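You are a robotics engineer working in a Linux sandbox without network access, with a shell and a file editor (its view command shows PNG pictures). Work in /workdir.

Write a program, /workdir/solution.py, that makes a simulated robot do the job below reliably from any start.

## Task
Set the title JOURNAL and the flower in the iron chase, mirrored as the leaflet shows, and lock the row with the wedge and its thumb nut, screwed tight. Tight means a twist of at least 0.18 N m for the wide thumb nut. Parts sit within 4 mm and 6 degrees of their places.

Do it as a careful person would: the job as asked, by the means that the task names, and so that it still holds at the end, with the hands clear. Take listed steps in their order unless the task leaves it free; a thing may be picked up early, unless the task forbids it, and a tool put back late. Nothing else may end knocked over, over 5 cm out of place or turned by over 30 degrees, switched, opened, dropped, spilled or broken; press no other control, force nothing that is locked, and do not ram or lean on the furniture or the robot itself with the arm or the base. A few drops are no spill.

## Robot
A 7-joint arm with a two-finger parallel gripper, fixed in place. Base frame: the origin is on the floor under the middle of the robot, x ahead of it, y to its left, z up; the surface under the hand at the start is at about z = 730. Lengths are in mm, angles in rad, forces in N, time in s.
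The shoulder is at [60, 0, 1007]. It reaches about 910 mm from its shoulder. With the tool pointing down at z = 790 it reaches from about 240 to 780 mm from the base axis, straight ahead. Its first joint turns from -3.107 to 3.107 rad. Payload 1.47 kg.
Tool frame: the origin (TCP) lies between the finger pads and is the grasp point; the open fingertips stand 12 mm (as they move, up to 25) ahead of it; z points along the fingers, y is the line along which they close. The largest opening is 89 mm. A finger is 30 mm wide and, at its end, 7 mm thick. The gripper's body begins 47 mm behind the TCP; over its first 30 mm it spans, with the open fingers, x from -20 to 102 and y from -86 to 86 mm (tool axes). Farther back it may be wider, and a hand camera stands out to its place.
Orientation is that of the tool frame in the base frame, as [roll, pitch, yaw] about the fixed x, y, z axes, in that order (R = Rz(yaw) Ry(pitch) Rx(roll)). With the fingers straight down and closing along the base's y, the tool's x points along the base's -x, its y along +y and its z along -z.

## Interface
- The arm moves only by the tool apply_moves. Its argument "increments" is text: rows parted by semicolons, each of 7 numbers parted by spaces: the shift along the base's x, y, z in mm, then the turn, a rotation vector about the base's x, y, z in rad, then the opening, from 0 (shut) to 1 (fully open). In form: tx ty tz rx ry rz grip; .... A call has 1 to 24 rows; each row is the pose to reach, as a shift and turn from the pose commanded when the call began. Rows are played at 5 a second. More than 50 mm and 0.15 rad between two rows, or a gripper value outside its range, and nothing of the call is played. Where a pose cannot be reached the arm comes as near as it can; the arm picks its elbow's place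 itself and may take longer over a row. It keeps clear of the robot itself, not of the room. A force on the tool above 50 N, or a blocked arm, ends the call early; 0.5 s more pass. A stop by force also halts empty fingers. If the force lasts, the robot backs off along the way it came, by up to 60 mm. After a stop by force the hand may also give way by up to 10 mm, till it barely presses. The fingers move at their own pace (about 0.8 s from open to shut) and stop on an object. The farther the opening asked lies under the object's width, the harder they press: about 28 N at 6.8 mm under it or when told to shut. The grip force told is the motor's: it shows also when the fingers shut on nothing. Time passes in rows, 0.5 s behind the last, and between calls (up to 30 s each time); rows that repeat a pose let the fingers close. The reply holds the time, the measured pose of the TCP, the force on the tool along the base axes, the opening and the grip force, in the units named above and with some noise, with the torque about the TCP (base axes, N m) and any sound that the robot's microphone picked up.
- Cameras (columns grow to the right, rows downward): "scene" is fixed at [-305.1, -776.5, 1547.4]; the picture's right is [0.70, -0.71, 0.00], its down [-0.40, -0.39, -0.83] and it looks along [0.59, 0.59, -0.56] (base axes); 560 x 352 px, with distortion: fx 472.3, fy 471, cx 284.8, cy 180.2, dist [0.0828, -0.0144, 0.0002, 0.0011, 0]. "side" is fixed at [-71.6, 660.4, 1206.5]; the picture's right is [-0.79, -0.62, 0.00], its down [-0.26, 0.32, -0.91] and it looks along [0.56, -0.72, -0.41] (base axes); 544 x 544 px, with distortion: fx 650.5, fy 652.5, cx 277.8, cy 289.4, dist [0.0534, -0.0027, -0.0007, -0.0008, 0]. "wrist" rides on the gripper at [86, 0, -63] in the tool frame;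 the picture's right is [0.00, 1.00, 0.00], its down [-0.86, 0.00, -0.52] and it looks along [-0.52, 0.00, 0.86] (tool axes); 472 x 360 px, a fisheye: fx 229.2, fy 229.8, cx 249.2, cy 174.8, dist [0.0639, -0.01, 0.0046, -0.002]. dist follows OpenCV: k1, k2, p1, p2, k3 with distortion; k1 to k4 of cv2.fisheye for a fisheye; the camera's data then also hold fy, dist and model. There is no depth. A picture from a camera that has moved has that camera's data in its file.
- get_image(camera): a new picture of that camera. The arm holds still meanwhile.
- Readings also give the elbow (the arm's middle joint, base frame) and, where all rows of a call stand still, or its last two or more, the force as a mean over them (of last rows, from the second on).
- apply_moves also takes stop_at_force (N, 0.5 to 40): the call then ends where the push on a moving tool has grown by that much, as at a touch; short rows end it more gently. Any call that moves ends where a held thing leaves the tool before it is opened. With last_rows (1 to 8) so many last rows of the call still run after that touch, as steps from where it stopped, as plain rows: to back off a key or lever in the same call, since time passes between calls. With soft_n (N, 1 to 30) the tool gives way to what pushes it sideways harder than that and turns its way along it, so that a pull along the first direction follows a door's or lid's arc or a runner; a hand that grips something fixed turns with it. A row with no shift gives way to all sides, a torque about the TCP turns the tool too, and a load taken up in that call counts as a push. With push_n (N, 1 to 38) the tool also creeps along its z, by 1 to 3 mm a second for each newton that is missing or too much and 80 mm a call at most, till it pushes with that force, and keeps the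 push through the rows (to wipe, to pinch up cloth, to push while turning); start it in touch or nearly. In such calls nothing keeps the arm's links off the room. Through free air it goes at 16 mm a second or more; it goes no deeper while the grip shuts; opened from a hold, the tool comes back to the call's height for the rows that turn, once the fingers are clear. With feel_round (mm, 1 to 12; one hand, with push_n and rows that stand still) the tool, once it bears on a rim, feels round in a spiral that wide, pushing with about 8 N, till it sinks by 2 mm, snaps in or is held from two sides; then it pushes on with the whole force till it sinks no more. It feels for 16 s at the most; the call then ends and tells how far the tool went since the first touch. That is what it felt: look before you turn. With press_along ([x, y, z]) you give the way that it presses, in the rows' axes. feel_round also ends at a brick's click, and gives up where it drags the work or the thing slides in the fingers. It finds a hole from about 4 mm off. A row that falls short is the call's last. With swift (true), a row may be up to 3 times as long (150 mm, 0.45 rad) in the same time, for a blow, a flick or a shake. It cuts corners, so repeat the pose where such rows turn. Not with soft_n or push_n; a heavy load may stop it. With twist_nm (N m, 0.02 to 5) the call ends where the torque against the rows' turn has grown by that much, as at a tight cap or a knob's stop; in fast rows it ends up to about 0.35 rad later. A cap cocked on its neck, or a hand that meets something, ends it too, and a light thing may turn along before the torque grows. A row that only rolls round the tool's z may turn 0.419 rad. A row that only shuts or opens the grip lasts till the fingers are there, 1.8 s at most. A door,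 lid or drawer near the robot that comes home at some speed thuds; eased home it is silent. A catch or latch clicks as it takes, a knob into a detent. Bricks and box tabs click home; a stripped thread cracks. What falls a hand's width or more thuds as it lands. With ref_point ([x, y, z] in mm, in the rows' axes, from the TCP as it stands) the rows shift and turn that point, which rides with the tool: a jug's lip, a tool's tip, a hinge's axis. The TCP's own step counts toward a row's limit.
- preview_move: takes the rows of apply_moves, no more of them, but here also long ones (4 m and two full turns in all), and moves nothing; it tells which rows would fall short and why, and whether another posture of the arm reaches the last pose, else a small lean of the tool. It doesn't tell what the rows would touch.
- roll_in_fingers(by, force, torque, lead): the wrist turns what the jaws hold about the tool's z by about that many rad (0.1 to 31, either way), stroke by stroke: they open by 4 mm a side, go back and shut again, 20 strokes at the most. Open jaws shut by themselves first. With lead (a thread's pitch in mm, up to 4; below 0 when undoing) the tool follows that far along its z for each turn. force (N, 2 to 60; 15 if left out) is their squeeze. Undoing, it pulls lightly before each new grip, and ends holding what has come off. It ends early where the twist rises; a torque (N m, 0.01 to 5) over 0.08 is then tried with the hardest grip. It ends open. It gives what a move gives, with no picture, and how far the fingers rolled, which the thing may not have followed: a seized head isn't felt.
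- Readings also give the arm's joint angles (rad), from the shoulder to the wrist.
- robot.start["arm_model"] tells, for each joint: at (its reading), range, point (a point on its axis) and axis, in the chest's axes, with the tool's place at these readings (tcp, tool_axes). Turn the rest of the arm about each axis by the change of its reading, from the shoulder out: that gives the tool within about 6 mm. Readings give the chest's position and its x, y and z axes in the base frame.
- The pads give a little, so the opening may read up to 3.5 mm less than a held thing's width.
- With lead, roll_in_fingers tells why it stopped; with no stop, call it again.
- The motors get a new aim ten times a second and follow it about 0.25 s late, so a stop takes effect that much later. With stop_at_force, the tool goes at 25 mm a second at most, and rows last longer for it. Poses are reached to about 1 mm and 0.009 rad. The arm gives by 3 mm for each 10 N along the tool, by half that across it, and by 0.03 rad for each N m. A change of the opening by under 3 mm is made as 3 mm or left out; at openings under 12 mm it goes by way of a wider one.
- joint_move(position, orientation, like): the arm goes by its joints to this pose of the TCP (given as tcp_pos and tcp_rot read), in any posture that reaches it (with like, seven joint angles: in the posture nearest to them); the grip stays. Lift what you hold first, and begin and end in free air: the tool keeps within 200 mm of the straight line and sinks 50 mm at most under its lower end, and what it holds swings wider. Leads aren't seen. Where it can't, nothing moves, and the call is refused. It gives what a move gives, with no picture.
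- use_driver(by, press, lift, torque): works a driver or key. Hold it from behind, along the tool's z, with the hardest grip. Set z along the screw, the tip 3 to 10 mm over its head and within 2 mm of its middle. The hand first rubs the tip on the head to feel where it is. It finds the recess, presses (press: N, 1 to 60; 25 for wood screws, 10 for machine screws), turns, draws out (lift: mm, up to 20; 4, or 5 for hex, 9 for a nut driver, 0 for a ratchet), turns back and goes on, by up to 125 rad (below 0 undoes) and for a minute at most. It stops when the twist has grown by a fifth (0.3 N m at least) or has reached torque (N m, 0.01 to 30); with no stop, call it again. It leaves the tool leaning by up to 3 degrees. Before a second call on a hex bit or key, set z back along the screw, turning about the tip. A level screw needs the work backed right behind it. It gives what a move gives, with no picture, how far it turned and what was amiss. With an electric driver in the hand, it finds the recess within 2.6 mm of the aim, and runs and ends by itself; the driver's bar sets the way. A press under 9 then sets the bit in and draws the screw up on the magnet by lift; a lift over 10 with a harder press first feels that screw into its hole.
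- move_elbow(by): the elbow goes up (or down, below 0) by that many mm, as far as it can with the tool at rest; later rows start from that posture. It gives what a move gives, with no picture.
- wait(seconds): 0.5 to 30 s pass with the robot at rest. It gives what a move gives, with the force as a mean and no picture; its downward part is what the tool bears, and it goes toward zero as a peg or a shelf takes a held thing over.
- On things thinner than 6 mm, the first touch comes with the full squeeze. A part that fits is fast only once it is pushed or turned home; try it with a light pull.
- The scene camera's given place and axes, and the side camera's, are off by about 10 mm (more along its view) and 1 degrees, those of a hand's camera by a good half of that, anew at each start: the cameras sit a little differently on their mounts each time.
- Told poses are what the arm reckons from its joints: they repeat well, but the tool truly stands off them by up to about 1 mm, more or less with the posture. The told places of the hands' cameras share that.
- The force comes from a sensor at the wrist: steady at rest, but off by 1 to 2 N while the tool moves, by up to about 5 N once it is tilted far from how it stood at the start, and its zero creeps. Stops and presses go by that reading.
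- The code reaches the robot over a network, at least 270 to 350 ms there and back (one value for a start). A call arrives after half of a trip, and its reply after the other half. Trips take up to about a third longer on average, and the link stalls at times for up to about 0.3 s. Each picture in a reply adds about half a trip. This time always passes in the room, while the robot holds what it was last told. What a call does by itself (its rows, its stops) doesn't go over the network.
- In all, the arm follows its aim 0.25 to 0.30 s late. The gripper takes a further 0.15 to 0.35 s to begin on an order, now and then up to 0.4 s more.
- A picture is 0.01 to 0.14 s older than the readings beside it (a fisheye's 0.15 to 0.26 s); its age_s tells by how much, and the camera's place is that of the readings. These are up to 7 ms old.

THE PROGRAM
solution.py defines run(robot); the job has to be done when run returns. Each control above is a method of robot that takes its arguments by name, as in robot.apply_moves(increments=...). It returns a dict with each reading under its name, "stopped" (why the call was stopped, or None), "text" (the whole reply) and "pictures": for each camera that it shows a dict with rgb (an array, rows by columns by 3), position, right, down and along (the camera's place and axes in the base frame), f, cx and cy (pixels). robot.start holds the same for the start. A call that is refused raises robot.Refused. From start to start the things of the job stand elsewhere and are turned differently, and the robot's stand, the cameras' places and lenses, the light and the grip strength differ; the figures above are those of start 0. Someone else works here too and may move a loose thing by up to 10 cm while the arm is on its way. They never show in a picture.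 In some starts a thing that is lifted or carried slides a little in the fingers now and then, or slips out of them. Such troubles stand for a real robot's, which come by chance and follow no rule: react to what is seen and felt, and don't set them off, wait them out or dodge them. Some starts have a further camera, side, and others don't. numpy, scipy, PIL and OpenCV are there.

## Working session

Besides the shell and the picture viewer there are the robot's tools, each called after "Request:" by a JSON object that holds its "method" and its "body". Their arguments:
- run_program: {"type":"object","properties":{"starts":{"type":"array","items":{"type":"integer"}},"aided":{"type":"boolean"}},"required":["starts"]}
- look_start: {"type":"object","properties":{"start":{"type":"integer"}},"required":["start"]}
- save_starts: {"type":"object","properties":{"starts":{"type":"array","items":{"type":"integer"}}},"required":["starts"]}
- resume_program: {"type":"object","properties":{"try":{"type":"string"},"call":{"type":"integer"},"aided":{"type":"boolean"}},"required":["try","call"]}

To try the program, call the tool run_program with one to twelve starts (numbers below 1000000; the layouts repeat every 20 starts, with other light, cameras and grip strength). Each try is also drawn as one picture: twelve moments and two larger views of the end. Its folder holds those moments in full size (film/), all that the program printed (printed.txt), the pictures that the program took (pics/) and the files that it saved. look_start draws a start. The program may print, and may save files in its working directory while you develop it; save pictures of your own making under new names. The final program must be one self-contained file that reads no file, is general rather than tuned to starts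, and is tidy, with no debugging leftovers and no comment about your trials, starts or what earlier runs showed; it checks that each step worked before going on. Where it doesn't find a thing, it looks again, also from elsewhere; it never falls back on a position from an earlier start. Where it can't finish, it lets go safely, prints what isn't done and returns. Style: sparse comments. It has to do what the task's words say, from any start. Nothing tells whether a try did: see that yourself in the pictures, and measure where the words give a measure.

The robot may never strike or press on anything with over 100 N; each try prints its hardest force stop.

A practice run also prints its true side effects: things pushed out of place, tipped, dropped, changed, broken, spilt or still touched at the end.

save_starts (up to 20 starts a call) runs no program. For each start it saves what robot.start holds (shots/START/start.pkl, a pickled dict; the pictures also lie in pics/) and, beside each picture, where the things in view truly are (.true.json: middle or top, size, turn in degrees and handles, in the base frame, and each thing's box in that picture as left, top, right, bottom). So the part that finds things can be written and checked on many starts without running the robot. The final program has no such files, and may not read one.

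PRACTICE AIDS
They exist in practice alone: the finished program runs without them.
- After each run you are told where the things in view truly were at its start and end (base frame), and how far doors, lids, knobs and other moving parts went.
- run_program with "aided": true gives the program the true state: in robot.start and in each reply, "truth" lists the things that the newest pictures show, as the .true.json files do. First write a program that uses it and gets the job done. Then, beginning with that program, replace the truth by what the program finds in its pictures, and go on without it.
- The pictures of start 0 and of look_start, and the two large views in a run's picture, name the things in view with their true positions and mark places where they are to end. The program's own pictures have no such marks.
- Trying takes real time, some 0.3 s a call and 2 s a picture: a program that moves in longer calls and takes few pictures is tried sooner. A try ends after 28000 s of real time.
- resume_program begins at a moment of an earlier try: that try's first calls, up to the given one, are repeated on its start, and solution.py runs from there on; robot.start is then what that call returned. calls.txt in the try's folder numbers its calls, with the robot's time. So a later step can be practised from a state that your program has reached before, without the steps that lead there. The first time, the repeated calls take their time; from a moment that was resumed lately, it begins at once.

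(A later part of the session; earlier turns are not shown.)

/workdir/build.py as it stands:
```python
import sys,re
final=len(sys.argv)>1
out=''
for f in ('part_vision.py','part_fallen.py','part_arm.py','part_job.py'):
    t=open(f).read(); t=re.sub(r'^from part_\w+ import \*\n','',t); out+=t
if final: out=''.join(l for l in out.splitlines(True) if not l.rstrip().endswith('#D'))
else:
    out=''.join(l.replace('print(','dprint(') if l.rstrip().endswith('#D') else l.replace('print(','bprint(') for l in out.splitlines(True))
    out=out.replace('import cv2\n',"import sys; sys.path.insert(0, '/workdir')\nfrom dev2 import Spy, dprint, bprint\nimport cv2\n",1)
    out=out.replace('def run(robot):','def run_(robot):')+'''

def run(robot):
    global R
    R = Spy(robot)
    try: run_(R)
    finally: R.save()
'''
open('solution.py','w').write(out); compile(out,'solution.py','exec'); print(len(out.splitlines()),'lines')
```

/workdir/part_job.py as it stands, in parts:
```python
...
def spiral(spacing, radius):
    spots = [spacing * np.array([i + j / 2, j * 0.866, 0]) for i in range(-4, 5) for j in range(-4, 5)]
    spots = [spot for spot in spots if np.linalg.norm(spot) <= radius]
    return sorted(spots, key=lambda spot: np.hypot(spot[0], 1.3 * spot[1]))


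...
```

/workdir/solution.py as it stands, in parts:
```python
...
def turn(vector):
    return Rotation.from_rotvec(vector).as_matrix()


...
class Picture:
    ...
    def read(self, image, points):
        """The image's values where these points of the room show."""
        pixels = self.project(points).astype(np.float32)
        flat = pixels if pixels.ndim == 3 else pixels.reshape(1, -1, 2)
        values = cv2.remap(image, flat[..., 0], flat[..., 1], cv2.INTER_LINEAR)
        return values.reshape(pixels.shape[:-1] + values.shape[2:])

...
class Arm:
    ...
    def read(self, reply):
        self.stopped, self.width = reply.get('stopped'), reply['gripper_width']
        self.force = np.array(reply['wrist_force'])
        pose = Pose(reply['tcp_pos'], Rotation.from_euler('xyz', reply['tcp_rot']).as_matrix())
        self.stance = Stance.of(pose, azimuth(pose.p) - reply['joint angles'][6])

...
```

```bash
cd /workdir && sed -n 1010,1512p solution.py
```

```text
            self.chase = pose
        return share > 0.75 and np.hypot(*change.p[:2]) < 3 and abs(change.yaw) < 0.025

    def find_chase(self, known=True):
        for height in (160, 160, 160, 160, 230, 230, 160, 160):
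            picture = self.view(self.chase.p, self.chase.yaw + self.flip(), height, -25)
            if known and self.track_chase(picture):
                return
            score, rough = find_slab([picture], CHASE, [*self.chase.p[:2], self.table + 18], 140)
            if score < 0.35:
                continue
            results = []
            for end in (0, PI):
                guess = level(*rough.p[:2], self.table, rough.yaw + end)
                pose, share = fit(picture, CHASE, guess, (8, 5, 3, 1.5, 1.5), (8, 8, 1.5, 0, 0, 0.05))
                gleam = min(stud_gleam(picture, pose) or 1, 2.5)
                results.append((share + 0.2 * gleam + 0.4 * known * np.cos(pose.yaw - self.chase.yaw), share, pose))
            _, share, self.chase = max(results, key=lambda result: result[0])
            known = known or share > 0.85
        raise Setback('the chase is not to be found')

    def side_view(self, pose):
        """A heading from which to look at a part without turning the camera to the leaflet."""
        heading = pose.yaw + self.flip()
        return heading if abs(np.cos(heading)) < 0.6 else np.copysign(PI / 2, np.sin(heading))

    def inspect(self, part, guess):
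        """Looks from two places at a part that stands face up. Returns its pose, or None."""
        self.arm.opening = 60
        guess = self.on_tray(part, guess.p, guess.yaw)
        for _ in range(3):
            heading = self.side_view(guess)
            near_yaws = guess.yaw + np.radians([0, -10, 10])
            above = self.view(guess.p, heading, part.height + 89, 55)
            first = search(above, part, guess, 20, near_yaws) or search(above, part, guess, 130, ALL_YAWS)
            if not first:
                return None
            if distance(first.p, guess.p) < 40:
                aside = self.view(first.p, heading, 82, -5)
                second = search(aside, part, first, 15, [first.yaw])
                if second and distance(first.p, second.p) < 12:
                    point = meeting_point([(above, first), (aside, second)])
                    yaw = heading if part is NUT else first.yaw + wrap(second.yaw - first.yaw) / 2
                    return self.grounded(part, level(*point, yaw))
            guess = first
        return None

    def at_home(self, part, pose):
        return part.name in self.homes and distance(self.homes[part.name].p, pose.p) < 10

    def grounded(self, part, pose):
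        """Puts a pose on the floor that bears the part, or returns None. Away from its home, a touch decides."""
        floors = self.table + part.height + np.array([TRAY_FLOOR, 0, CHASE_FLOOR])
        z = pose.p[2]
        if self.at_home(part, pose) and abs(z - floors[0]) < 2.9:
            return pose.at_height(floors[0])
        if abs(floors[:2] - z).min() < 3.5:
            z += self.touch(pose(part.touch_point), self.side_view(pose))
        floor = floors[abs(floors - z).argmin()]
        return pose.at_height(floor) if abs(floor - z) < 2.9 else None

    def find_upright(self, part, spots):
        """Looks around these spots for the part with its face up. Returns its pose, or None."""
        self.arm.opening = 60
        for heading in (PI / 2, -PI / 2):
            for spot in spots:
                picture = self.view(spot, heading, 170)
                lead = search(picture, part, self.on_tray(part, picture.tool.p, -PI / 2), 190, ALL_YAWS)
                pose = lead and self.inspect(part, lead)
                if pose:
                    return pose
        return None

    def note_neighbours(self, pictures, part, middle):
        """Notes the other blocks that two pictures agree on."""
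        found = [result[1:] for picture in pictures for result in self.blocks_in(picture, 80, middle)]
        for (block, pose), (other, again) in combinations(found, 2):
            if block is other and block is not part and block.name not in self.done and distance(pose.p, again.p) < 2.5:
                self.places[block.name] = aligned(block, pose, self.places.get(block.name, pose))

    def find_fallen(self, part, spot):
        """Looks from all sides for the part's body near a spot. Returns its rough pose, or None."""
        self.arm.opening = FULL_OPENING
        least = Solid(part).half.min() - 3
        for half in (55, 25):
            far = min(self.rear - 80 - spot[0], 80)
            near = min(-80, far - 100)
            pictures = [self.view(spot + [dx, 0, 0], heading, 88, 5) for heading, dx in
                        ((PI / 2, far), (PI / 2, near), (-PI / 2, near), (-PI / 2, far))]
            floor = np.array([*spot[:2], self.table])
            self.note_neighbours(pictures, part, spot)
            score, body = find_solid(pictures, part, floor, half, lambda points: self.headroom(points, part) > least)
            glyph, pose = with_face(pictures, part, body)
            if score < (0.4 if glyph > 0.85 else 0.5):
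                return None
            if distance(body.p, spot) < 15:
                break
            spot = body.p
        return pose

    def spots_around(self, point):
        """Spots of the work area, nearest first, laid out differently for each search."""
        self.searches += 1
        sides = [pose.p[1] for pose in self.homes.values()]
        spots = [point + turn([0, 0, 0.4 * self.searches]) @ spot for spot in spiral(85, 260)[1:]]
        return [spot for spot in spots if 250 < spot[0] < self.rear + 40 and min(sides) - 60 < spot[1] < max(sides) + 60]

    def locate(self, part):
        """Looks where the part was, then around there, then anywhere. Returns its pose and whether that is exact."""
        known = self.places.get(part.name) or self.chase
        everywhere = [known.p, self.chase.p] + [np.array([self.chase.p[0], y, 0]) for y in (330, 160, -160, -330)]
        looks = [(lambda: self.inspect(part, known), True), (lambda: self.find_fallen(part, known.p), False),
                 (lambda: self.find_upright(part, everywhere), True)]
        looks += [(lambda spot=spot: self.find_fallen(part, spot), False) for spot in self.spots_around(known.p)]
        for look, exact in looks:
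            pose = look()
            if pose and exact and part is WEDGE and not self.at_home(part, pose):
                # From above, the wedge looks much the same when it leans or lies on its back.
                body = self.find_fallen(part, pose(Solid(part).middle))
                pose, exact = (body, False) if body and body.R[2, 2] < 0.996 else (pose, True)
            if pose and part is NUT and pose.R[:, 2] @ known.R[:, 2] < -0.5:
                pose, exact = pose @ NUT.turned_over, False
            if pose:
                self.places[part.name] = aligned(part, pose, known)
                return self.places[part.name], exact
        raise Setback(f'the {part.name} is not to be found')

    # ------------------------------------------------------------ picking up

    def headroom(self, points, without):
        """How far the points are above the table and what is known to stand on it, but for one part."""
        things = [(pose, PARTS[name].boxes) for name, pose in self.places.items() if name != without.name]
        things += [(self.chase, CHASE.relief)] + [(tray, TRAY.relief) for tray in self.trays]
        ground = np.full(len(points), self.table)
        for pose, boxes in things:
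            x, y, _ = pose.inverse()(points).T
            for x0, x1, y0, y1, _, top in boxes:
                over = (x > x0 - 1) & (x < x1 + 1) & (y > y0 - 1) & (y < y1 + 1)
                ground[over] = np.maximum(ground[over], pose.p[2] + top)
        return points[:, 2] - ground

    def grips(self, part, pose, exact):
        """Grips on the part, each with its cost. The cheapest are square or let it be stood up, and are untried."""
        solid = Solid(part)
        middle, top = pose(solid.middle), corners(part, pose)[:, 2].max()
        heights = [pose(part.grip_point)[2]] if exact else [middle[2] - 3]
        heights += list(np.arange(heights[0] + 1, top - 3.2, 1.0))
        spins = np.arange(6) * PI / 6 if part is NUT else [0]
        for spin, axis, side, tilt in product(spins, range(3), (1, -1), TILTS):
            turned = pose.nudged([0, 0, 0, 0, 0, spin])
            across = turned.R[:, axis]
            if abs(across[2]) > 0.55:
                continue
            heading = azimuth(across) + side * PI / 2
            hand = Stance(middle, heading, tilt).pose.R
            up, landing_tilt, _ = landing(part, squared(hand.T @ turned.R, axis))
            square = exact and axis == 1 and tilt == 0 and (part is NUT or np.cos(heading - pose.yaw - self.flip()) > 0)
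            cost = (3 * (1 - up) + 10 * abs(across[2]) + abs(tilt) * (1 if tilt > 0 else 2) + 0.3 * abs(landing_tilt)
                    + 0.2 * (axis != 1) + 2.5 * (part is WEDGE and axis == 0 and pose.R[2, 2] < -0.5)
                    + 2 * sum((tool.R[:, 1] @ across) ** 2 for tool in self.tried if distance(tool.p, middle) < 30)
                    + 0.02 * abs(wrap(heading - self.arm.aim.heading)))
            spacing = max(5, 0.3 * abs(direction(heading) @ turned.R) @ solid.half)
            for offset, z in product(spacing * np.array([0, 1, -1, 1.5, -1.5, 2, -2]), heights):
                if part is NUT and axis != 2 and z > middle[2] + 2:
                    continue
                tips = [*middle[:2], z] + offset * hand[:, 0]
                suits = square and offset == 0 and z == heights[0]
                extra = abs(offset) / 15 + (z - heights[0]) / 6 + 2 * (not suits)
                yield cost + extra, (tips, heading, tilt), turned, axis, suits

    def pick_up(self, part):
        """Takes the part in the grip that suits the chase, by way of a handier place if need be."""
        for _ in range(6):
            pose, exact = self.locate(part)
            if part is NUT and distance(pose(Solid(NUT).middle), self.chase([STUD_X, 0, 0])) < 4:
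                self.nut_is_on = True
                raise Setback('the nut is on the stud already')
            foot = corners(part, pose)[:, 2].min()
            for _, tips, pose, axis, suits in sorted(self.grips(part, pose, exact), key=lambda grip: grip[0]):
                width = 2 * Solid(part).half[axis]
                stance = Stance(*tips)
                stance = stance.shifted(-fingertip(width) * stance.pose.R[:, 2])
                hand = stance.pose(hand_points(width))
                if self.clear(stance) and hand[:, 2].min() > foot + 1.5 and self.headroom(hand, part).min() > 1.2:
                    break
            else:
                raise Setback(f'the fingers have no room to take the {part.name}')
            self.tried.append(stance.pose)
            self.grasp(part, pose, stance, axis, 1.4 if exact else 5 if part.name in BLOCKS else 2)
            if suits and abs(self.held.R[1, 1]) > 0.9:
                return self.tried.clear()
            self.put_aside()
        raise Setback(f'the {part.name} could not be gripped squarely')

    def grasp(self, part, pose, stance, axis, tolerance):
        arm, solid = self.arm, Solid(part)
        width = 2 * solid.half[axis]
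        top = corners(part, pose)[:, 2].max()
        depth = top - stance.pose(hand_points(width))[:, 2].min()
        arm.opening = width + 12
        if abs(wrap(stance.heading - arm.aim.heading)) > 0.3 or stance.tilt or top > self.table + 45:
            self.travel(stance.raised(depth + 12))
            arm.look()
        stance = arm.stance_for(stance.pose)
        arm.move(stance.at_height(arm.aim.p[2]), stance.raised(depth + max(5, self.table + 33 - top)))
        if not arm.feel(stance, step=2.0, force=4):
            if arm.stance.p[2] > stance.p[2] + depth - 7:
                raise Setback(f'the fingers met something beside the {part.name}')
            arm.move(arm.aim.raised(2))
        arm.grip(0)
        if part is FLOWER and axis < 2 and abs(arm.width - 2 * solid.half[1 - axis]) < 0.9:
            # The flower looks the same after a quarter turn, but its body is not square.
            pose, axis = pose @ level(0, 0, 0, PI / 2), 1 - axis
        elif abs(arm.width - width) > tolerance:
            arm.grip(width + 12)
            raise Setback(f'the fingers missed the {part.name}')
        middle = arm.as_seen().inverse()(pose(solid.middle)) * [1, 0, 1]
        square = squared(stance.pose.R.T @ pose.R, axis)
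        self.holding, self.held = part, Pose(middle - square @ solid.middle, square)
        x, y, z = self.chase.inverse()(pose(solid.middle))
        if part.name in BLOCKS and abs(x) < CLOSED_END and abs(y) < 5 and z < CHASE_FLOOR + 17:
            # Lifted straight out of the row, a block would drag its neighbour along.
            self.carry(lambda: arm.feel(arm.aim.shifted(-4 * self.chase.R[:, 0])))
        self.carry(lambda: arm.move(arm.aim.at_height(max(self.cruise(), stance.p[2] + 25)), step=12))

    def carry(self, motion):
        """Makes a move with the part in hand, and notes where it was lost if it is gone."""
        start = self.arm.stance.p
        try:
            motion()
        finally:
            if self.holding and self.arm.width < 5:
                part, self.holding = self.holding, None
                lost = self.arm.stance.pose @ self.held
                back = min(35, distance(start, lost.p)) * direction(azimuth(start - lost.p))
                self.places[part.name] = self.on_tray(part, lost.p + back, lost.yaw)
                raise Setback(f'the {part.name} slipped from the fingers')

    def put_aside(self):
        """Sets what the hand holds on a free spot of a tray, face as far up as can be, square to the robot."""
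        arm, part = self.arm, self.holding
        up, tilt, taken = landing(part, self.held.R)
        others = [pose.p for name, pose in self.places.items() if name != part.name]
        homes = [pose.p for pose in self.homes.values()]
        spots = [(a + b) / 2 for a, b in combinations_with_replacement(homes, 2) if distance(a, b) < 180]
        choices = []
        for spot, heading in product(spots, (PI / 2, -PI / 2, 0, PI)[:2 if abs(tilt) > 0.1 else 4]):
            stance = Stance(spot, heading, taken)
            body = corners(part, stance.pose @ self.held)
            stance = stance.shifted([*(spot - body.mean(0))[:2], self.table + TRAY_FLOOR - body[:, 2].min()])
            if self.clear(stance):
                goal = Stance(stance.p, heading, tilt).pose @ self.held
                wrist = stance.pose([0, 0, -HAND_LENGTH])
                room = min([distance(spot, other) for other in others] + [40 + part.width / 2])
                room += 3 * min(self.headroom(stance.pose(hand_points(arm.width)), part).min(), 0)
                stretch = max(arm.overreach(Stance(spot, 0).raised(25)) + 70, 0)
                handy = 20 * abs(goal.R[1, 0 if up > 0 else 2]) - 0.3 * stretch
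                effort = distance(spot, arm.aim.p) + 60 * abs(wrap(heading - arm.aim.heading)) + 2 * abs(wrist[1])
                choices.append((room + handy - effort / 100, goal, stance))
        _, goal, stance = max(choices, key=lambda choice: choice[0])
        self.carry(lambda: self.travel(stance))
        stance = Stance.of(stance.pose, arm.aim.heading)
        if arm.feel(stance.raised(7), step=2.0):
            arm.feel(stance.raised(-5))
        self.let_go()
        self.places[part.name] = goal

    def let_go(self):
        self.arm.grip(self.arm.width + 10)
        self.holding = None
        self.arm.move(self.arm.aim.raised(28), step=14)

    # ------------------------------------------------------------ setting

    def hover(self, place):
        """Brings the held part over a place in the chase. Returns the stance that would put it there."""
        arm, part, unmoved = self.arm, self.holding, False
        for _ in range(3):
            stance = Stance.of(self.chase @ place @ self.held.inverse(), arm.aim.heading)
            if not self.clear(stance):
                break
            self.carry(lambda: self.travel(stance))
            picture = arm.look()
            pose, share = fit(picture, part, picture.tool @ self.held, (7, 4, 2, 1.5), (0, 0, 4, 0, 0, 0))
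            slide = picture.tool.inverse()(pose.p) - self.held.p
            if share > 0.45 and slide[2] > 1.5:
                self.held = self.held.shifted(slide)
            picture.cover(part, picture.tool @ self.held)
            if unmoved or self.track_chase(picture, 3, (1.5, 1.5, 1.5, 0, 0, 0.003)):
                return arm.stance_for(self.chase.at_height(self.table) @ place @ self.held.inverse())
            before = self.chase
            self.carry(self.find_chase)
            unmoved = distance(before.p, self.chase.p) < 2
        raise Setback('the chase has been moved')

    def lower(self, stance, above, shifts, slack):
        """Feels down to a stance from this far above it, with each shift in turn while the part lands too high."""
        arm = self.arm
        arm.move(stance.at_height(arm.aim.p[2]))
        if arm.aim.p[2] > stance.p[2] + above:
            self.carry(lambda: arm.feel(stance.raised(above), step=2.5))
        for k, shift in enumerate(shifts):
            attempt = stance.shifted(self.chase.R @ shift)
            if k:
                self.carry(lambda: arm.move(arm.aim.raised(2), attempt.at_height(arm.aim.p[2] + 2)))
            self.carry(lambda: arm.feel(attempt.raised(-5)))
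            if not arm.stopped:
                raise Setback(f'the {self.holding.name} met nothing where the chase was')
            if arm.stance.p[2] < stance.p[2] + slack:
                return attempt
        raise Setback(f'the {self.holding.name} does not go down')

    def in_chase(self, picture, block):
        """The block's pose in the chase, if it stands near its place in the channel, the right way up."""
        guess = self.chase @ Pose([place_in_row(block), 0, CHASE_FLOOR + block.height])
        for _, _, pose in find_blocks(picture, guess.p, 25, [block], [guess.yaw]):
            pose = self.chase.inverse() @ pose
            if abs(pose.p[1]) < 2.5 and abs(pose.yaw) < 0.09:
                return pose
        return None

    def view_chase(self, x, height=115, back=35):
        self.arm.opening = 70
        for _ in range(2):
            picture = self.view(self.chase([x, 0, 0]), self.chase.yaw + self.flip(), height, back)
            if self.track_chase(picture):
                return picture
            self.find_chase()
        raise Setback('the chase does not stay put')

    def find_in_row(self, block):
        """Looks at the block's place from one spot after another. Returns its pose in the chase, or None."""
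        pictures = (self.view_chase(place_in_row(block), *spot) for spot in ((115, 35), (135, 10), (95, 20)))
        return next(filter(None, (self.in_chase(picture, block) for picture in pictures)), None)

    def push(self, block, start, end):
        """Slides a block along the channel with the shut fingers."""
        arm = self.arm
        reach = block.width / 2 + 15
        chase = self.chase.at_height(self.table)
        behind, home = (arm.stance_for(Stance(chase([x - reach, 0, CHASE_FLOOR + 4 + fingertip(0)]),
                                              arm.aim.heading + wrap(2 * (chase.yaw - arm.aim.heading)) / 2).pose)
                        for x in (max(start - 3.5, STUD_X + 20 + reach), end))
        arm.opening = 0
        arm.move(behind.at_height(arm.aim.p[2]), behind.raised(24))
        if not arm.feel(behind, step=1.5):
            raise Setback(f'the fingers found no room behind the {block.name}')
        arm.feel(home, step=1.0)
        back = Stance(arm.stance.p - 4 * chase.R[:, 0], home.heading)
        arm.move(back)
        arm.move(back.raised(30), step=12)

    def set_block(self, block):
        x = place_in_row(block)
        entry = x + block.width / 2 - 19
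        self.pick_up(block)
        stance = self.hover(Pose([entry, 0, CHASE_FLOOR + block.height]))
        self.lower(stance, 17, [[0, dy, 0] for dy in (0, 0.6, -0.6, 1.2, -1.2, 1.9, -1.9)], slack=6)
        self.let_go()
        self.places[block.name] = self.chase @ Pose([entry, 0, CHASE_FLOOR + block.height])
        for extra, slack in ((0.2, 1.0), (1.0, 1.2), (1.8, 2.0)):
            self.push(block, entry, x + extra)
            pose = self.find_in_row(block)
            if not pose:
                break
            entry, self.places[block.name] = pose.p[0], self.chase @ pose
            if entry > x - slack:
                return
        raise Setback(f'the {block.name} does not stand in its place')

    def set_wedge(self):
        arm, place = self.arm, Pose([STUD_X + 0.7, 0, CHASE_FLOOR + WEDGE.height])
        self.pick_up(WEDGE)
        seat = self.lower(self.hover(place), 26, spiral(1.2, 3.3), slack=13)
        hole, phases = seat.pose(self.held.p), np.arange(1, 25) * PI / 12
        for twist in (0, 0.013, -0.013):
            if arm.stance.p[2] < seat.p[2] + 1.2:
                break
            wiggle = [seat.at_height(arm.aim.p[2]).turned(twist + 0.018 * np.sin(4 * phase), hole).shifted(
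                1.5 * self.chase.R @ [np.sin(phase), np.sin(2 * phase), 0]) for phase in phases]
            self.carry(lambda: arm.play(wiggle, push_n=3.5))
        self.let_go()
        self.places['wedge'] = self.chase @ place
        if not self.is_seated(place(WEDGE.touch_point)):
            raise Setback('the wedge does not lie in its place')

    def is_seated(self, top):
        """Is there a surface at this point of the chase? The flower's face serves as a gauge."""
        self.view_chase(STUD_X + 20)
        chase, heading = self.chase.at_height(self.table), self.chase.yaw + self.flip()
        gauge = np.add([place_in_row(FLOWER), 0, CHASE_FLOOR + FLOWER.height], FLOWER.touch_point)
        return abs(self.touch(chase(top), heading) - self.touch(chase(gauge), heading) + 0.3) < 1.2

    def stroke_heading(self):
        """Where a stroke on the nut begins, so that the camera stays clear of the leaflet."""
        return azimuth(self.chase.p) + 1.1 + STROKE

    def start_nut(self):
        """Turns the nut on the stud until a light pull finds it caught."""
        arm = self.arm
        self.pick_up(NUT)
        yaw = self.stroke_heading() - self.chase.yaw + np.arctan2(-self.held.R[1, 0], self.held.R[0, 0])
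        place = level(STUD_X, 0, STUD_TOP - 1 + NUT.height, yaw)
        start = self.hover(place)
        # Until the thread takes, the nut counts as being upside down.
        self.held = self.held @ NUT.turned_over
        for spot in spiral(1.2, 2.5):
            stance = self.lower(start, 6, [spot], slack=5).at_height(arm.stance.p[2])
            if stance.p[2] < start.p[2] - 3:
                break
            middle = stance.pose(self.held.p)
            rows = [stance.turned(-STROKE * k / 12, middle).raised(-0.3 - 0.02 * k) for k in range(1, 13)]
            self.carry(lambda: arm.glide(*rows, twist_nm=0.15))
            self.carry(lambda: arm.feel(arm.aim.raised(3), step=0.4, force=3))
            if arm.stopped:
                self.nut_is_on, self.places['nut'] = True, self.chase @ place
                return self.let_go()
            self.carry(lambda: arm.move(stance.raised(6)))
        raise Setback('the nut does not take the thread')

    def tighten_nut(self):
        arm = self.arm
        self.view_chase(STUD_X + 20)
        tips = self.chase.at_height(self.table)([STUD_X, 0, NUT_TOP - 7])
        stance = self.over(tips, self.stroke_heading(), NUT.width + 12)
        if arm.feel(stance, step=1.5):
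            arm.grip(0)
        self.nut_is_on = abs(arm.width - NUT.width) < 2.5
        arm.grip(NUT.width + 12)
        if not self.nut_is_on:
            raise Setback('the nut is not felt on the stud')
        for _ in range(32):
            arm.move(stance)
            if arm.roll(STROKE, TIGHT):
                break
        else:
            raise Setback('the nut does not come tight')
        arm.move(stance)
        arm.roll(STROKE, TIGHTER)
        arm.move(arm.aim.raised(30), step=12)

    def set_nut(self):
        if not self.nut_is_on:
            self.start_nut()
        self.tighten_nut()
        if not self.is_seated([STUD_X, 0, NUT_TOP]):
            raise Setback('the nut is not down on the wedge')

    def proofread(self):
        for name in ROW:
            block = BLOCKS[name]
            x = place_in_row(block)
            if ROW.index(name) % 3 == 0:
                picture = self.view_chase(x - 20)
            pose = self.in_chase(picture, block) or self.find_in_row(block)
            if not pose or abs(pose.p[0] - x) > 3:
                raise Setback(f'the {name} is not seen in its place')

    # ------------------------------------------------------------ the whole

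    def recover(self, again):
        """Frees the hand after a setback. The arm takes a fresh posture if that may help."""
        arm = self.arm
        self.carry(self.rise)
        if again or arm.cramped:
            self.carry(self.stand_back)
            self.carry(lambda: arm.unwind(Stance([400, arm.aim.p[1], self.table + 350], azimuth(arm.aim.p) + PI / 2)))
        if self.holding:
            self.put_aside()

    def attempt(self, name, step):
        for count in range(9):
            try:
                if count:
                    self.recover(count > 1)
                step()
                self.done.append(name)
                return True
            except Setback as setback:
                print(f'{name}: {setback}')
        return False

    def leave(self):
        for step in (lambda: self.recover(False), self.stand_back):
            try:
                step()
            except Setback as setback:
                print(f'leaving: {setback}')

    def work(self):
        """Returns the steps that are not done."""
        steps = [('survey', self.survey)] + [(name, lambda name=name: self.set_block(BLOCKS[name])) for name in ROW]
        steps += [('wedge', self.set_wedge), ('nut', self.set_nut), ('last look', self.proofread)]
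        for name, step in steps:
            if not self.attempt(name, step):
                break
        self.leave()
        return [name for name, _ in steps if name not in self.done]


def run(robot):
    left = Typesetter(robot).work()
    print('Not done: ' + ', '.join(left) if left else 'The row is set and locked.')
```

```bash
cd /workdir && python3 - <<'E'
s=open('part_job.py').read()
old="""        sides = [pose.p[1] for pose in self.homes.values()]
        spots = [point + turn([0, 0, 0.4 * self.searches]) @ spot for spot in spiral(85, 260)[1:]]
        return [spot for spot in spots if 250 < spot[0] < self.rear + 40 and min(sides) - 60 < spot[1] < max(sides) + 60]
"""
new="""        ys = [pose.p[1] for pose in self.homes.values()]
        spots = [point + turn([0, 0, 0.4 * self.searches]) @ spot for spot in spiral(85, 260)[1:]]
        return [spot for spot in spots if 250 < spot[0] < self.rear + 40 and min(ys) - 60 < spot[1] < max(ys) + 60]
"""
assert old in s
open('part_job.py','w').write(s.replace(old,new))
E
python3 build.py final && awk 'length>120 {print FNR}' solution.py; cp solution.py final_b.py
python3 - <<'E'
import ast,re,collections
src=open('/workdir/solution.py').read()
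t=ast.parse(src)
words=collections.Counter(re.findall(r'[A-Za-z_]\w*',src))
defs=[]
for n in ast.walk(t):
    if isinstance(n,(ast.FunctionDef,ast.ClassDef)): defs.append(n.name)
    if isinstance(n,ast.Name) and isinstance(n.ctx,ast.Store): defs.append(n.id)
    if isinstance(n,ast.Attribute) and isinstance(n.ctx,ast.Store): defs.append(n.attr)
    if isinstance(n,(ast.Import,ast.ImportFrom)): defs+= [a.asname or a.name for a in n.names]
print('once only:',sorted({d for d in defs if words[d]<2}))
for f in ast.walk(t):
    if isinstance(f,ast.FunctionDef):
        st={n.id for n in ast.walk(f) if isinstance(n,ast.Name) and isinstance(n.ctx,ast.Store)}|{a.arg for a in f.args.args}
        ld={n.id for n in ast.walk(f) if isinstance(n,ast.Name) and isinstance(n.ctx,ast.Load)}
        u=st-ld-{'_','self'}
        if u: print(f.name,u)
import builtins
allst={d for d in defs}|{a.arg for n in ast.walk(t) if isinstance(n,ast.arguments) for a in n.args+([n.vararg] if n.vararg else [])+([n.kwarg] if n.kwarg else [])}|{n.name for n in ast.walk(t) if isinstance(n,ast.ExceptHandler)}
print('undefined:',{n.id for n in ast.walk(t) if isinstance(n,ast.Name) and isinstance(n.ctx,ast.Load)}-allst-set(dir(builtins)))
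E
```

```text
1512 lines
once only: ['__call__', '__matmul__', 'run']
undefined: set()
```

Request:
{"method": "run_program", "body": {"starts": [84,85,86,87,88,89,90,91,92,94]}}

```text
start 84: the program ran to its end; ended at 1029 s after 378 calls; force stops 0; side effects: none; picture: runs/048_start84/film.png
truly, at the start (base frame, mm): iron type chase middle [594.0, -52.0, 744.0], turned 95.0 degrees; letter j block middle [573.0, -428.0, 746.0], turned -86.0 degrees; letter o block middle [626.0, 165.0, 746.0], turned -91.0 degrees; letter u block middle [431.0, -316.0, 746.0], turned -87.0 degrees; letter r block middle [621.0, 281.0, 746.0], turned -89.0 degrees; letter n block middle [571.0, -312.0, 746.0], turned -85.0 degrees; letter a block middle [501.0, -314.0, 746.0], turned -86.0 degrees; letter l block middle [551.0, 278.0, 746.0], turned -91.0 degrees; flower ornament block middle [557.0, 162.0, 746.0], turned -85.0 degrees; dark wooden wedge middle [483.0, 233.0, 740.0], turned -87.0 degrees; wide thumb nut middle [433.0, -414.0, 739.0], turned -89.0 degrees; green type tray middle [554.0, 220.0, 734.0], turned -87.0 degrees; letter e block middle [624.0, 223.0, 746.0], turned -89.0 degrees; typesetting leaflet middle [812.0, -154.0, 863.0], turned -94.0 degrees
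truly, at the end (base frame, mm): iron type chase middle [594.0, -52.0, 744.0], turned 94.0 degrees; letter j block middle [585.0, 63.0, 752.0], turned 94.0 degrees; letter o block middle [587.0, 43.0, 752.0], turned 94.0 degrees; letter u block middle [589.0, 19.0, 752.0], turned 94.0 degrees; letter r block middle [590.0, -3.0, 752.0], turned 94.0 degrees; letter n block middle [592.0, -26.0, 752.0], turned 94.0 degrees; letter a block middle [594.0, -52.0, 752.0], turned 94.0 degrees; letter l block middle [596.0, -75.0, 752.0], turned 94.0 degrees; flower ornament block middle [598.0, -98.0, 752.0], turned 94.0 degrees; dark wooden wedge middle [602.0, -144.0, 746.0], turned 94.0 degrees; wide thumb nut middle [602.0, -157.0, 757.0], turned 132.0 degrees
wedge: the wedge slipped from the fingers
The row is set and locked.

start 85: the program ran to its end; ended at 1323 s after 489 calls; force stops 0; side effects: none; picture: runs/048_start85/film.png
truly, at the start (base frame, mm): iron type chase middle [470.0, -52.0, 744.0], turned -95.0 degrees; letter j block middle [535.0, -427.0, 746.0], turned -95.0 degrees; letter o block middle [499.0, 184.0, 746.0], turned -93.0 degrees; letter u block middle [412.0, -293.0, 746.0], turned -96.0 degrees; letter r block middle [498.0, 300.0, 746.0], turned -91.0 degrees; letter n block middle [551.0, -312.0, 746.0], turned -94.0 degrees; letter a block middle [481.0, -302.0, 746.0], turned -95.0 degrees; letter l block middle [428.0, 299.0, 746.0], turned -93.0 degrees; flower ornament block middle [429.0, 183.0, 746.0], turned -87.0 degrees; dark wooden wedge middle [358.0, 257.0, 740.0], turned -89.0 degrees; wide thumb nut middle [399.0, -390.0, 739.0], turned -98.0 degrees; red type tray middle [473.0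, -360.0, 734.0], turned -98.0 degrees; letter k block middle [466.0, -417.0, 746.0], turned -95.0 degrees; letter t block middle [543.0, -369.0, 746.0], turned -94.0 degrees; folded blue t-shirt middle [415.0, -635.0, 761.0], turned -89.0 degrees
truly, at the end (base frame, mm): iron type chase middle [469.0, -52.0, 744.0], turned -95.0 degrees; letter j block middle [460.0, -167.0, 752.0], turned -95.0 degrees; letter o block middle [461.0, -147.0, 752.0], turned -95.0 degrees; letter u block middle [463.0, -124.0, 752.0], turned -95.0 degrees; letter r block middle [465.0, -101.0, 752.0], turned -95.0 degrees; letter n block middle [467.0, -78.0, 752.0], turned 85.0 degrees; letter a block middle [469.0, -52.0, 752.0], turned -95.0 degrees; letter l block middle [471.0, -30.0, 752.0], turned -95.0 degrees; flower ornament block middle [473.0, -6.0, 752.0], turned -95.0 degrees; dark wooden wedge middle [477.0, 40.0, 746.0], turned -95.0 degrees; wide thumb nut middle [478.0, 53.0, 757.0], turned -61.0 degrees; typesetting leaflet middle [702.0, 35.0, 863.0], turned -93.0 degrees; letter e block middle [499.0, 242.0, 746.0], turned -91.0 degrees; green type tray middle [429.0, 241.0, 734.0], turned -89.0 degrees
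N: the N slipped from the fingers
nut: the arm fell short
The row is set and locked.

start 86: the program ran to its end; ended at 1444 s after 549 calls; force stops 0; side effects: none; picture: runs/048_start86/film.png
truly, at the start (base frame, mm): iron type chase middle [423.0, -12.0, 744.0], turned 89.0 degrees; letter j block middle [467.0, -398.0, 746.0], turned -88.0 degrees; letter o block middle [413.0, 243.0, 746.0], turned -102.0 degrees; letter u block middle [329.0, -280.0, 746.0], turned -89.0 degrees; letter r block middle [428.0, 358.0, 746.0], turned -100.0 degrees; letter n block middle [469.0, -282.0, 746.0], turned -87.0 degrees; letter a block middle [399.0, -281.0, 746.0], turned -88.0 degrees; letter l block middle [359.0, 368.0, 746.0], turned -102.0 degrees; flower ornament block middle [343.0, 253.0, 746.0], turned -96.0 degrees; dark wooden wedge middle [284.0, 336.0, 740.0], turned -98.0 degrees; wide thumb nut middle [327.0, -378.0, 739.0], turned -91.0 degrees; typesetting leaflet middle [650.0, -68.0, 863.0], turned -87.0 degrees; letter t block middle [468.0, -340.0, 746.0], turned -87.0 degrees; red type tray middle [398.0, -339.0, 734.0], turned -91.0 degrees; letter k block middle [397.0, -397.0, 746.0], turned -88.0 degrees
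truly, at the end (base frame, mm): iron type chase middle [423.0, -12.0, 744.0], turned 89.0 degrees; letter j block middle [425.0, 103.0, 752.0], turned 89.0 degrees; letter o block middle [424.0, 83.0, 752.0], turned 89.0 degrees; letter u block middle [423.0, 59.0, 752.0], turned 89.0 degrees; letter r block middle [423.0, 37.0, 752.0], turned 89.0 degrees; letter n block middle [423.0, 14.0, 752.0], turned 89.0 degrees; letter a block middle [422.0, -12.0, 752.0], turned 89.0 degrees; letter l block middle [422.0, -35.0, 752.0], turned 89.0 degrees; flower ornament block middle [422.0, -59.0, 752.0], turned 89.0 degrees; dark wooden wedge middle [421.0, -105.0, 746.0], turned 89.0 degrees; wide thumb nut middle [421.0, -118.0, 757.0], turned -45.0 degrees; typesetting leaflet middle [650.0, -68.0, 863.0], turned -87.0 degrees
wedge: the wedge slipped from the fingers
wedge: the wedge slipped from the fingers
wedge: the wedge slipped from the fingers
The row is set and locked.

start 87: the program ran to its end; ended at 994 s after 371 calls; force stops 0; side effects: none; picture: runs/048_start87/film.png
truly, at the start (base frame, mm): iron type chase middle [589.0, -68.0, 744.0], turned -51.0 degrees; letter j block middle [668.0, -422.0, 746.0], turned -88.0 degrees; letter o block middle [645.0, 182.0, 746.0], turned -88.0 degrees; letter u block middle [530.0, -303.0, 746.0], turned -89.0 degrees; letter r block middle [632.0, 298.0, 746.0], turned -86.0 degrees; letter n block middle [670.0, -306.0, 746.0], turned -87.0 degrees; letter a block middle [600.0, -304.0, 746.0], turned -88.0 degrees; letter l block middle [563.0, 290.0, 746.0], turned -88.0 degrees; flower ornament block middle [575.0, 175.0, 746.0], turned -82.0 degrees; dark wooden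 wedge middle [498.0, 242.0, 740.0], turned -84.0 degrees; wide thumb nut middle [528.0, -401.0, 739.0], turned -91.0 degrees; green type tray middle [569.0, 232.0, 734.0], turned -84.0 degrees
truly, at the end (base frame, mm): iron type chase middle [588.0, -68.0, 744.0], turned -51.0 degrees; letter j block middle [661.0, -158.0, 752.0], turned -51.0 degrees; letter o block middle [648.0, -142.0, 752.0], turned -51.0 degrees; letter u block middle [633.0, -124.0, 752.0], turned -51.0 degrees; letter r block middle [619.0, -107.0, 752.0], turned -51.0 degrees; letter n block middle [605.0, -88.0, 752.0], turned -51.0 degrees; letter a block middle [589.0, -68.0, 752.0], turned -51.0 degrees; letter l block middle [574.0, -50.0, 752.0], turned -51.0 degrees; flower ornament block middle [559.0, -32.0, 752.0], turned -51.0 degrees; dark wooden wedge middle [529.0, 5.0, 746.0], turned -51.0 degrees; wide thumb nut middle [522.0, 14.0, 757.0], turned 128.0 degrees
The row is set and locked.

start 88: the program ran to its end; ended at 989 s after 359 calls; force stops 0; side effects: none; picture: runs/048_start88/film.png
truly, at the start (base frame, mm): iron type chase middle [473.0, 10.0, 744.0], turned -175.0 degrees; letter j block middle [543.0, -326.0, 746.0], turned -77.0 degrees; letter o block middle [548.0, 222.0, 746.0], turned -83.0 degrees; letter u block middle [384.0, -237.0, 746.0], turned -78.0 degrees; letter r block middle [526.0, 336.0, 746.0], turned -81.0 degrees; letter n block middle [522.0, -211.0, 746.0], turned -76.0 degrees; letter a block middle [453.0, -224.0, 746.0], turned -77.0 degrees; letter l block middle [458.0, 323.0, 746.0], turned -83.0 degrees; flower ornament block middle [479.0, 209.0, 746.0], turned -77.0 degrees; dark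 wooden wedge middle [397.0, 269.0, 740.0], turned -79.0 degrees; wide thumb nut middle [402.0, -334.0, 739.0], turned -80.0 degrees; green type tray middle [469.0, 266.0, 734.0], turned -79.0 degrees; letter e block middle [537.0, 279.0, 746.0], turned -81.0 degrees; typesetting leaflet middle [739.0, -33.0, 863.0], turned -89.0 degrees
truly, at the end (base frame, mm): iron type chase middle [473.0, 9.0, 744.0], turned -176.0 degrees; letter j block middle [357.0, 0.0, 752.0], turned -176.0 degrees; letter o block middle [378.0, 2.0, 752.0], turned -176.0 degrees; letter u block middle [401.0, 3.0, 752.0], turned -176.0 degrees; letter r block middle [423.0, 5.0, 752.0], turned -176.0 degrees; letter n block middle [447.0, 7.0, 752.0], turned -176.0 degrees; letter a block middle [472.0, 9.0, 752.0], turned -176.0 degrees; letter l block middle [495.0, 11.0, 752.0], turned -176.0 degrees; flower ornament block middle [519.0, 12.0, 752.0], turned -176.0 degrees; dark wooden wedge middle [566.0, 17.0, 746.0], turned -176.0 degrees; wide thumb nut middle [578.0, 17.0, 757.0], turned 148.0 degrees; typesetting leaflet middle [739.0, -33.0, 863.0], turned -89.0 degrees; green type tray middle [469.0, 266.0, 734.0], turned -79.0 degrees; letter e block middle [537.0, 279.0, 746.0], turned -81.0 degrees
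The row is set and locked.

start 89: the program ran to its end; ended at 1319 s after 466 calls; force stops 0; side effects: none; picture: runs/048_start89/film.png
truly, at the start (base frame, mm): iron type chase middle [541.0, 17.0, 744.0], turned 9.0 degrees; letter j block middle [624.0, -276.0, 746.0], turned -87.0 degrees; letter o block middle [594.0, 296.0, 746.0], turned -101.0 degrees; letter u block middle [483.0, -160.0, 746.0], turned -88.0 degrees; letter r block middle [608.0, 411.0, 746.0], turned -99.0 degrees; letter n block middle [623.0, -160.0, 746.0], turned -86.0 degrees; letter a block middle [553.0, -160.0, 746.0], turned -87.0 degrees; letter l block middle [538.0, 419.0, 746.0], turned -101.0 degrees; flower ornament block middle [525.0, 304.0, 746.0], turned -95.0 degrees; dark wooden wedge middle [464.0, 386.0, 740.0], turned -97.0 degrees; wide thumb nut middle [484.0, -258.0, 739.0], turned -90.0 degrees; typesetting leaflet middle [809.0, 82.0, 863.0], turned -93.0 degrees; green type tray middle [531.0, 361.0, 734.0], turned -97.0 degrees; letter e block middle [601.0, 353.0, 746.0], turned -99.0 degrees; red type tray middle [553.0, -218.0, 734.0], turned -90.0 degrees; letter t block middle [623.0, -218.0, 746.0], turned -86.0 degrees
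truly, at the end (base frame, mm): iron type chase middle [541.0, 16.0, 744.0], turned 10.0 degrees; letter j block middle [655.0, 35.0, 752.0], turned 10.0 degrees; letter o block middle [635.0, 32.0, 752.0], turned 10.0 degrees; letter u block middle [612.0, 28.0, 752.0], turned 9.0 degrees; letter r block middle [590.0, 24.0, 752.0], turned 9.0 degrees; letter n block middle [567.0, 20.0, 752.0], turned 9.0 degrees; letter a block middle [541.0, 16.0, 752.0], turned 9.0 degrees; letter l block middle [519.0, 12.0, 752.0], turned 9.0 degrees; flower ornament block middle [495.0, 8.0, 752.0], turned 9.0 degrees; dark wooden wedge middle [449.0, 0.0, 746.0], turned 9.0 degrees; wide thumb nut middle [437.0, -2.0, 757.0], turned 139.0 degrees; red type tray middle [553.0, -218.0, 734.0], turned -90.0 degrees
L: the L slipped from the fingers
wedge: the wedge slipped from the fingers
The row is set and locked.

start 90: the program ran to its end; ended at 920 s after 341 calls; force stops 0; side effects: none; picture: runs/048_start90/film.png
truly, at the start (base frame, mm): iron type chase middle [442.0, 16.0, 744.0], turned -29.0 degrees; letter j block middle [538.0, -364.0, 746.0], turned -82.0 degrees; letter o block middle [504.0, 224.0, 746.0], turned -99.0 degrees; letter u block middle [387.0, -261.0, 746.0], turned -83.0 degrees; letter r block middle [514.0, 339.0, 746.0], turned -97.0 degrees; letter n block middle [527.0, -248.0, 746.0], turned -81.0 degrees; letter a block middle [457.0, -255.0, 746.0], turned -82.0 degrees; letter l block middle [445.0, 345.0, 746.0], turned -99.0 degrees; flower ornament block middle [434.0, 230.0, 746.0], turned -93.0 degrees; dark wooden wedge middle [371.0, 310.0, 740.0], turned -95.0 degrees; wide thumb nut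 middle [397.0, -359.0, 739.0], turned -85.0 degrees; letter e block middle [509.0, 281.0, 746.0], turned -97.0 degrees; green type tray middle [440.0, 287.0, 734.0], turned -95.0 degrees; typesetting leaflet middle [724.0, 45.0, 863.0], turned -90.0 degrees
truly, at the end (base frame, mm): iron type chase middle [441.0, 16.0, 744.0], turned -29.0 degrees; letter j block middle [542.0, -40.0, 752.0], turned -29.0 degrees; letter o block middle [524.0, -30.0, 752.0], turned -29.0 degrees; letter u block middle [504.0, -19.0, 752.0], turned -29.0 degrees; letter r block middle [485.0, -8.0, 752.0], turned -29.0 degrees; letter n block middle [464.0, 4.0, 752.0], turned -29.0 degrees; letter a block middle [442.0, 16.0, 752.0], turned -29.0 degrees; letter l block middle [422.0, 27.0, 752.0], turned -29.0 degrees; flower ornament block middle [401.0, 39.0, 752.0], turned -29.0 degrees; dark wooden wedge middle [360.0, 62.0, 746.0], turned -29.0 degrees; wide thumb nut middle [350.0, 68.0, 757.0], turned -35.0 degrees; typesetting leaflet middle [724.0, 45.0, 863.0], turned -90.0 degrees; letter e block middle [509.0, 281.0, 746.0], turned -97.0 degrees; green type tray middle [440.0, 287.0, 734.0], turned -95.0 degrees
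The row is set and locked.

start 91: the program ran to its end; ended at 1026 s after 362 calls; force stops 0; side effects: none; picture: runs/048_start91/film.png
truly, at the start (base frame, mm): iron type chase middle [463.0, -137.0, 744.0], turned 56.0 degrees; letter j block middle [501.0, -472.0, 746.0], turned -91.0 degrees; letter o block middle [481.0, 85.0, 746.0], turned -101.0 degrees; letter u block middle [368.0, -347.0, 746.0], turned -92.0 degrees; letter r block middle [495.0, 200.0, 746.0], turned -99.0 degrees; letter n block middle [508.0, -356.0, 746.0], turned -90.0 degrees; letter a block middle [438.0, -351.0, 746.0], turned -91.0 degrees; letter l block middle [425.0, 209.0, 746.0], turned -101.0 degrees; flower ornament block middle [412.0, 93.0, 746.0], turned -95.0 degrees; dark wooden wedge middle [351.0, 176.0, 740.0], turned -97.0 degrees; wide thumb nut middle [362.0, -445.0, 739.0], turned -94.0 degrees; red type tray middle [435.0, -409.0, 734.0], turned -94.0 degrees; letter k block middle [431.0, -467.0, 746.0], turned -91.0 degrees; letter t block middle [504.0, -414.0, 746.0], turned -90.0 degrees
truly, at the end (base frame, mm): iron type chase middle [462.0, -138.0, 744.0], turned 56.0 degrees; letter j block middle [526.0, -41.0, 752.0], turned 56.0 degrees; letter o block middle [515.0, -58.0, 752.0], turned 56.0 degrees; letter u block middle [502.0, -78.0, 752.0], turned 56.0 degrees; letter r block middle [490.0, -96.0, 752.0], turned 56.0 degrees; letter n block middle [477.0, -116.0, 752.0], turned 56.0 degrees; letter a block middle [462.0, -137.0, 752.0], turned 56.0 degrees; letter l block middle [450.0, -156.0, 752.0], turned 56.0 degrees; flower ornament block middle [437.0, -176.0, 752.0], turned 56.0 degrees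; dark wooden wedge middle [411.0, -215.0, 746.0], turned 56.0 degrees; wide thumb nut middle [404.0, -225.0, 757.0], turned -65.0 degrees; typesetting leaflet middle [704.0, -65.0, 863.0], turned -84.0 degrees; letter t block middle [504.0, -414.0, 746.0], turned -90.0 degrees; red type tray middle [435.0, -409.0, 734.0], turned -94.0 degrees; letter e block middle [488.0, 143.0, 746.0], turned -99.0 degrees
The row is set and locked.

start 92: the program ran to its end; ended at 1143 s after 407 calls; force stops 0; side effects: none; picture: runs/048_start92/film.png
truly, at the start (base frame, mm): iron type chase middle [612.0, -107.0, 744.0], turned 157.0 degrees; letter j block middle [657.0, -486.0, 746.0], turned -83.0 degrees; letter o block middle [678.0, 117.0, 746.0], turned -85.0 degrees; letter u block middle [510.0, -379.0, 746.0], turned -84.0 degrees; letter r block middle [661.0, 232.0, 746.0], turned -83.0 degrees; letter n block middle [650.0, -370.0, 746.0], turned -82.0 degrees; letter a block middle [580.0, -375.0, 746.0], turned -83.0 degrees; letter l block middle [591.0, 222.0, 746.0], turned -85.0 degrees; flower ornament block middle [609.0, 107.0, 746.0], turned -79.0 degrees; dark wooden wedge middle [528.0, 171.0, 740.0], turned -81.0 degrees; wide thumb nut middle [517.0, -478.0, 739.0], turned -86.0 degrees; green type tray middle [600.0, 164.0, 734.0], turned -81.0 degrees; letter e block middle [669.0, 175.0, 746.0], turned -83.0 degrees
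truly, at the end (base frame, mm): iron type chase middle [612.0, -107.0, 744.0], turned 157.0 degrees; letter j block middle [506.0, -61.0, 752.0], turned 157.0 degrees; letter o block middle [524.0, -70.0, 752.0], turned 157.0 degrees; letter u block middle [546.0, -79.0, 752.0], turned 157.0 degrees; letter r block middle [566.0, -88.0, 752.0], turned 157.0 degrees; letter n block middle [588.0, -97.0, 752.0], turned 157.0 degrees; letter a block middle [611.0, -107.0, 752.0], turned 157.0 degrees; letter l block middle [633.0, -116.0, 752.0], turned 156.0 degrees; flower ornament block middle [656.0, -126.0, 752.0], turned 157.0 degrees; dark wooden wedge middle [697.0, -144.0, 746.0], turned 156.0 degrees; wide thumb nut middle [708.0, -149.0, 757.0], turned -44.0 degrees
The row is set and locked.

start 94: the program ran to its end; ended at 1032 s after 359 calls; force stops 0; side effects: none; picture: runs/048_start94/film.png
truly, at the start (base frame, mm): iron type chase middle [459.0, -79.0, 744.0], turned 158.0 degrees; letter j block middle [536.0, -379.0, 746.0], turned -78.0 degrees; letter o block middle [511.0, 173.0, 746.0], turned -71.0 degrees; letter u block middle [380.0, -285.0, 746.0], turned -79.0 degrees; letter r block middle [466.0, 280.0, 746.0], turned -69.0 degrees; letter n block middle [518.0, -264.0, 746.0], turned -77.0 degrees; letter a block middle [449.0, -275.0, 746.0], turned -78.0 degrees; letter l block middle [402.0, 252.0, 746.0], turned -71.0 degrees; flower ornament block middle [447.0, 145.0, 746.0], turned -65.0 degrees; dark wooden wedge middle [353.0, 187.0, 740.0], turned -67.0 degrees; wide thumb nut middle [395.0, -383.0, 739.0], turned -81.0 degrees; green type tray middle [424.0, 199.0, 734.0], turned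 -67.0 degrees; letter e block middle [489.0, 226.0, 746.0], turned -69.0 degrees; typesetting leaflet middle [721.0, -46.0, 863.0], turned -90.0 degrees
truly, at the end (base frame, mm): iron type chase middle [458.0, -79.0, 744.0], turned 158.0 degrees; letter j block middle [351.0, -36.0, 752.0], turned 158.0 degrees; letter o block middle [370.0, -44.0, 752.0], turned 158.0 degrees; letter u block middle [392.0, -53.0, 752.0], turned 158.0 degrees; letter r block middle [413.0, -61.0, 752.0], turned 158.0 degrees; letter n block middle [435.0, -70.0, 752.0], turned 158.0 degrees; letter a block middle [459.0, -79.0, 752.0], turned 158.0 degrees; letter l block middle [480.0, -88.0, 752.0], turned 158.0 degrees; flower ornament block middle [502.0, -97.0, 752.0], turned 158.0 degrees; dark wooden wedge middle [545.0, -114.0, 746.0], turned 158.0 degrees; wide thumb nut middle [556.0, -119.0, 757.0], turned 139.0 degrees; typesetting leaflet middle [721.0, -46.0, 863.0], turned -90.0 degrees; letter t block middle [527.0, -321.0, 746.0], turned -77.0 degrees; red type tray middle [458.0, -332.0, 734.0], turned -81.0 degrees; letter k block middle [467.0, -389.0, 746.0], turned -78.0 degrees
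The row is set and locked.
```

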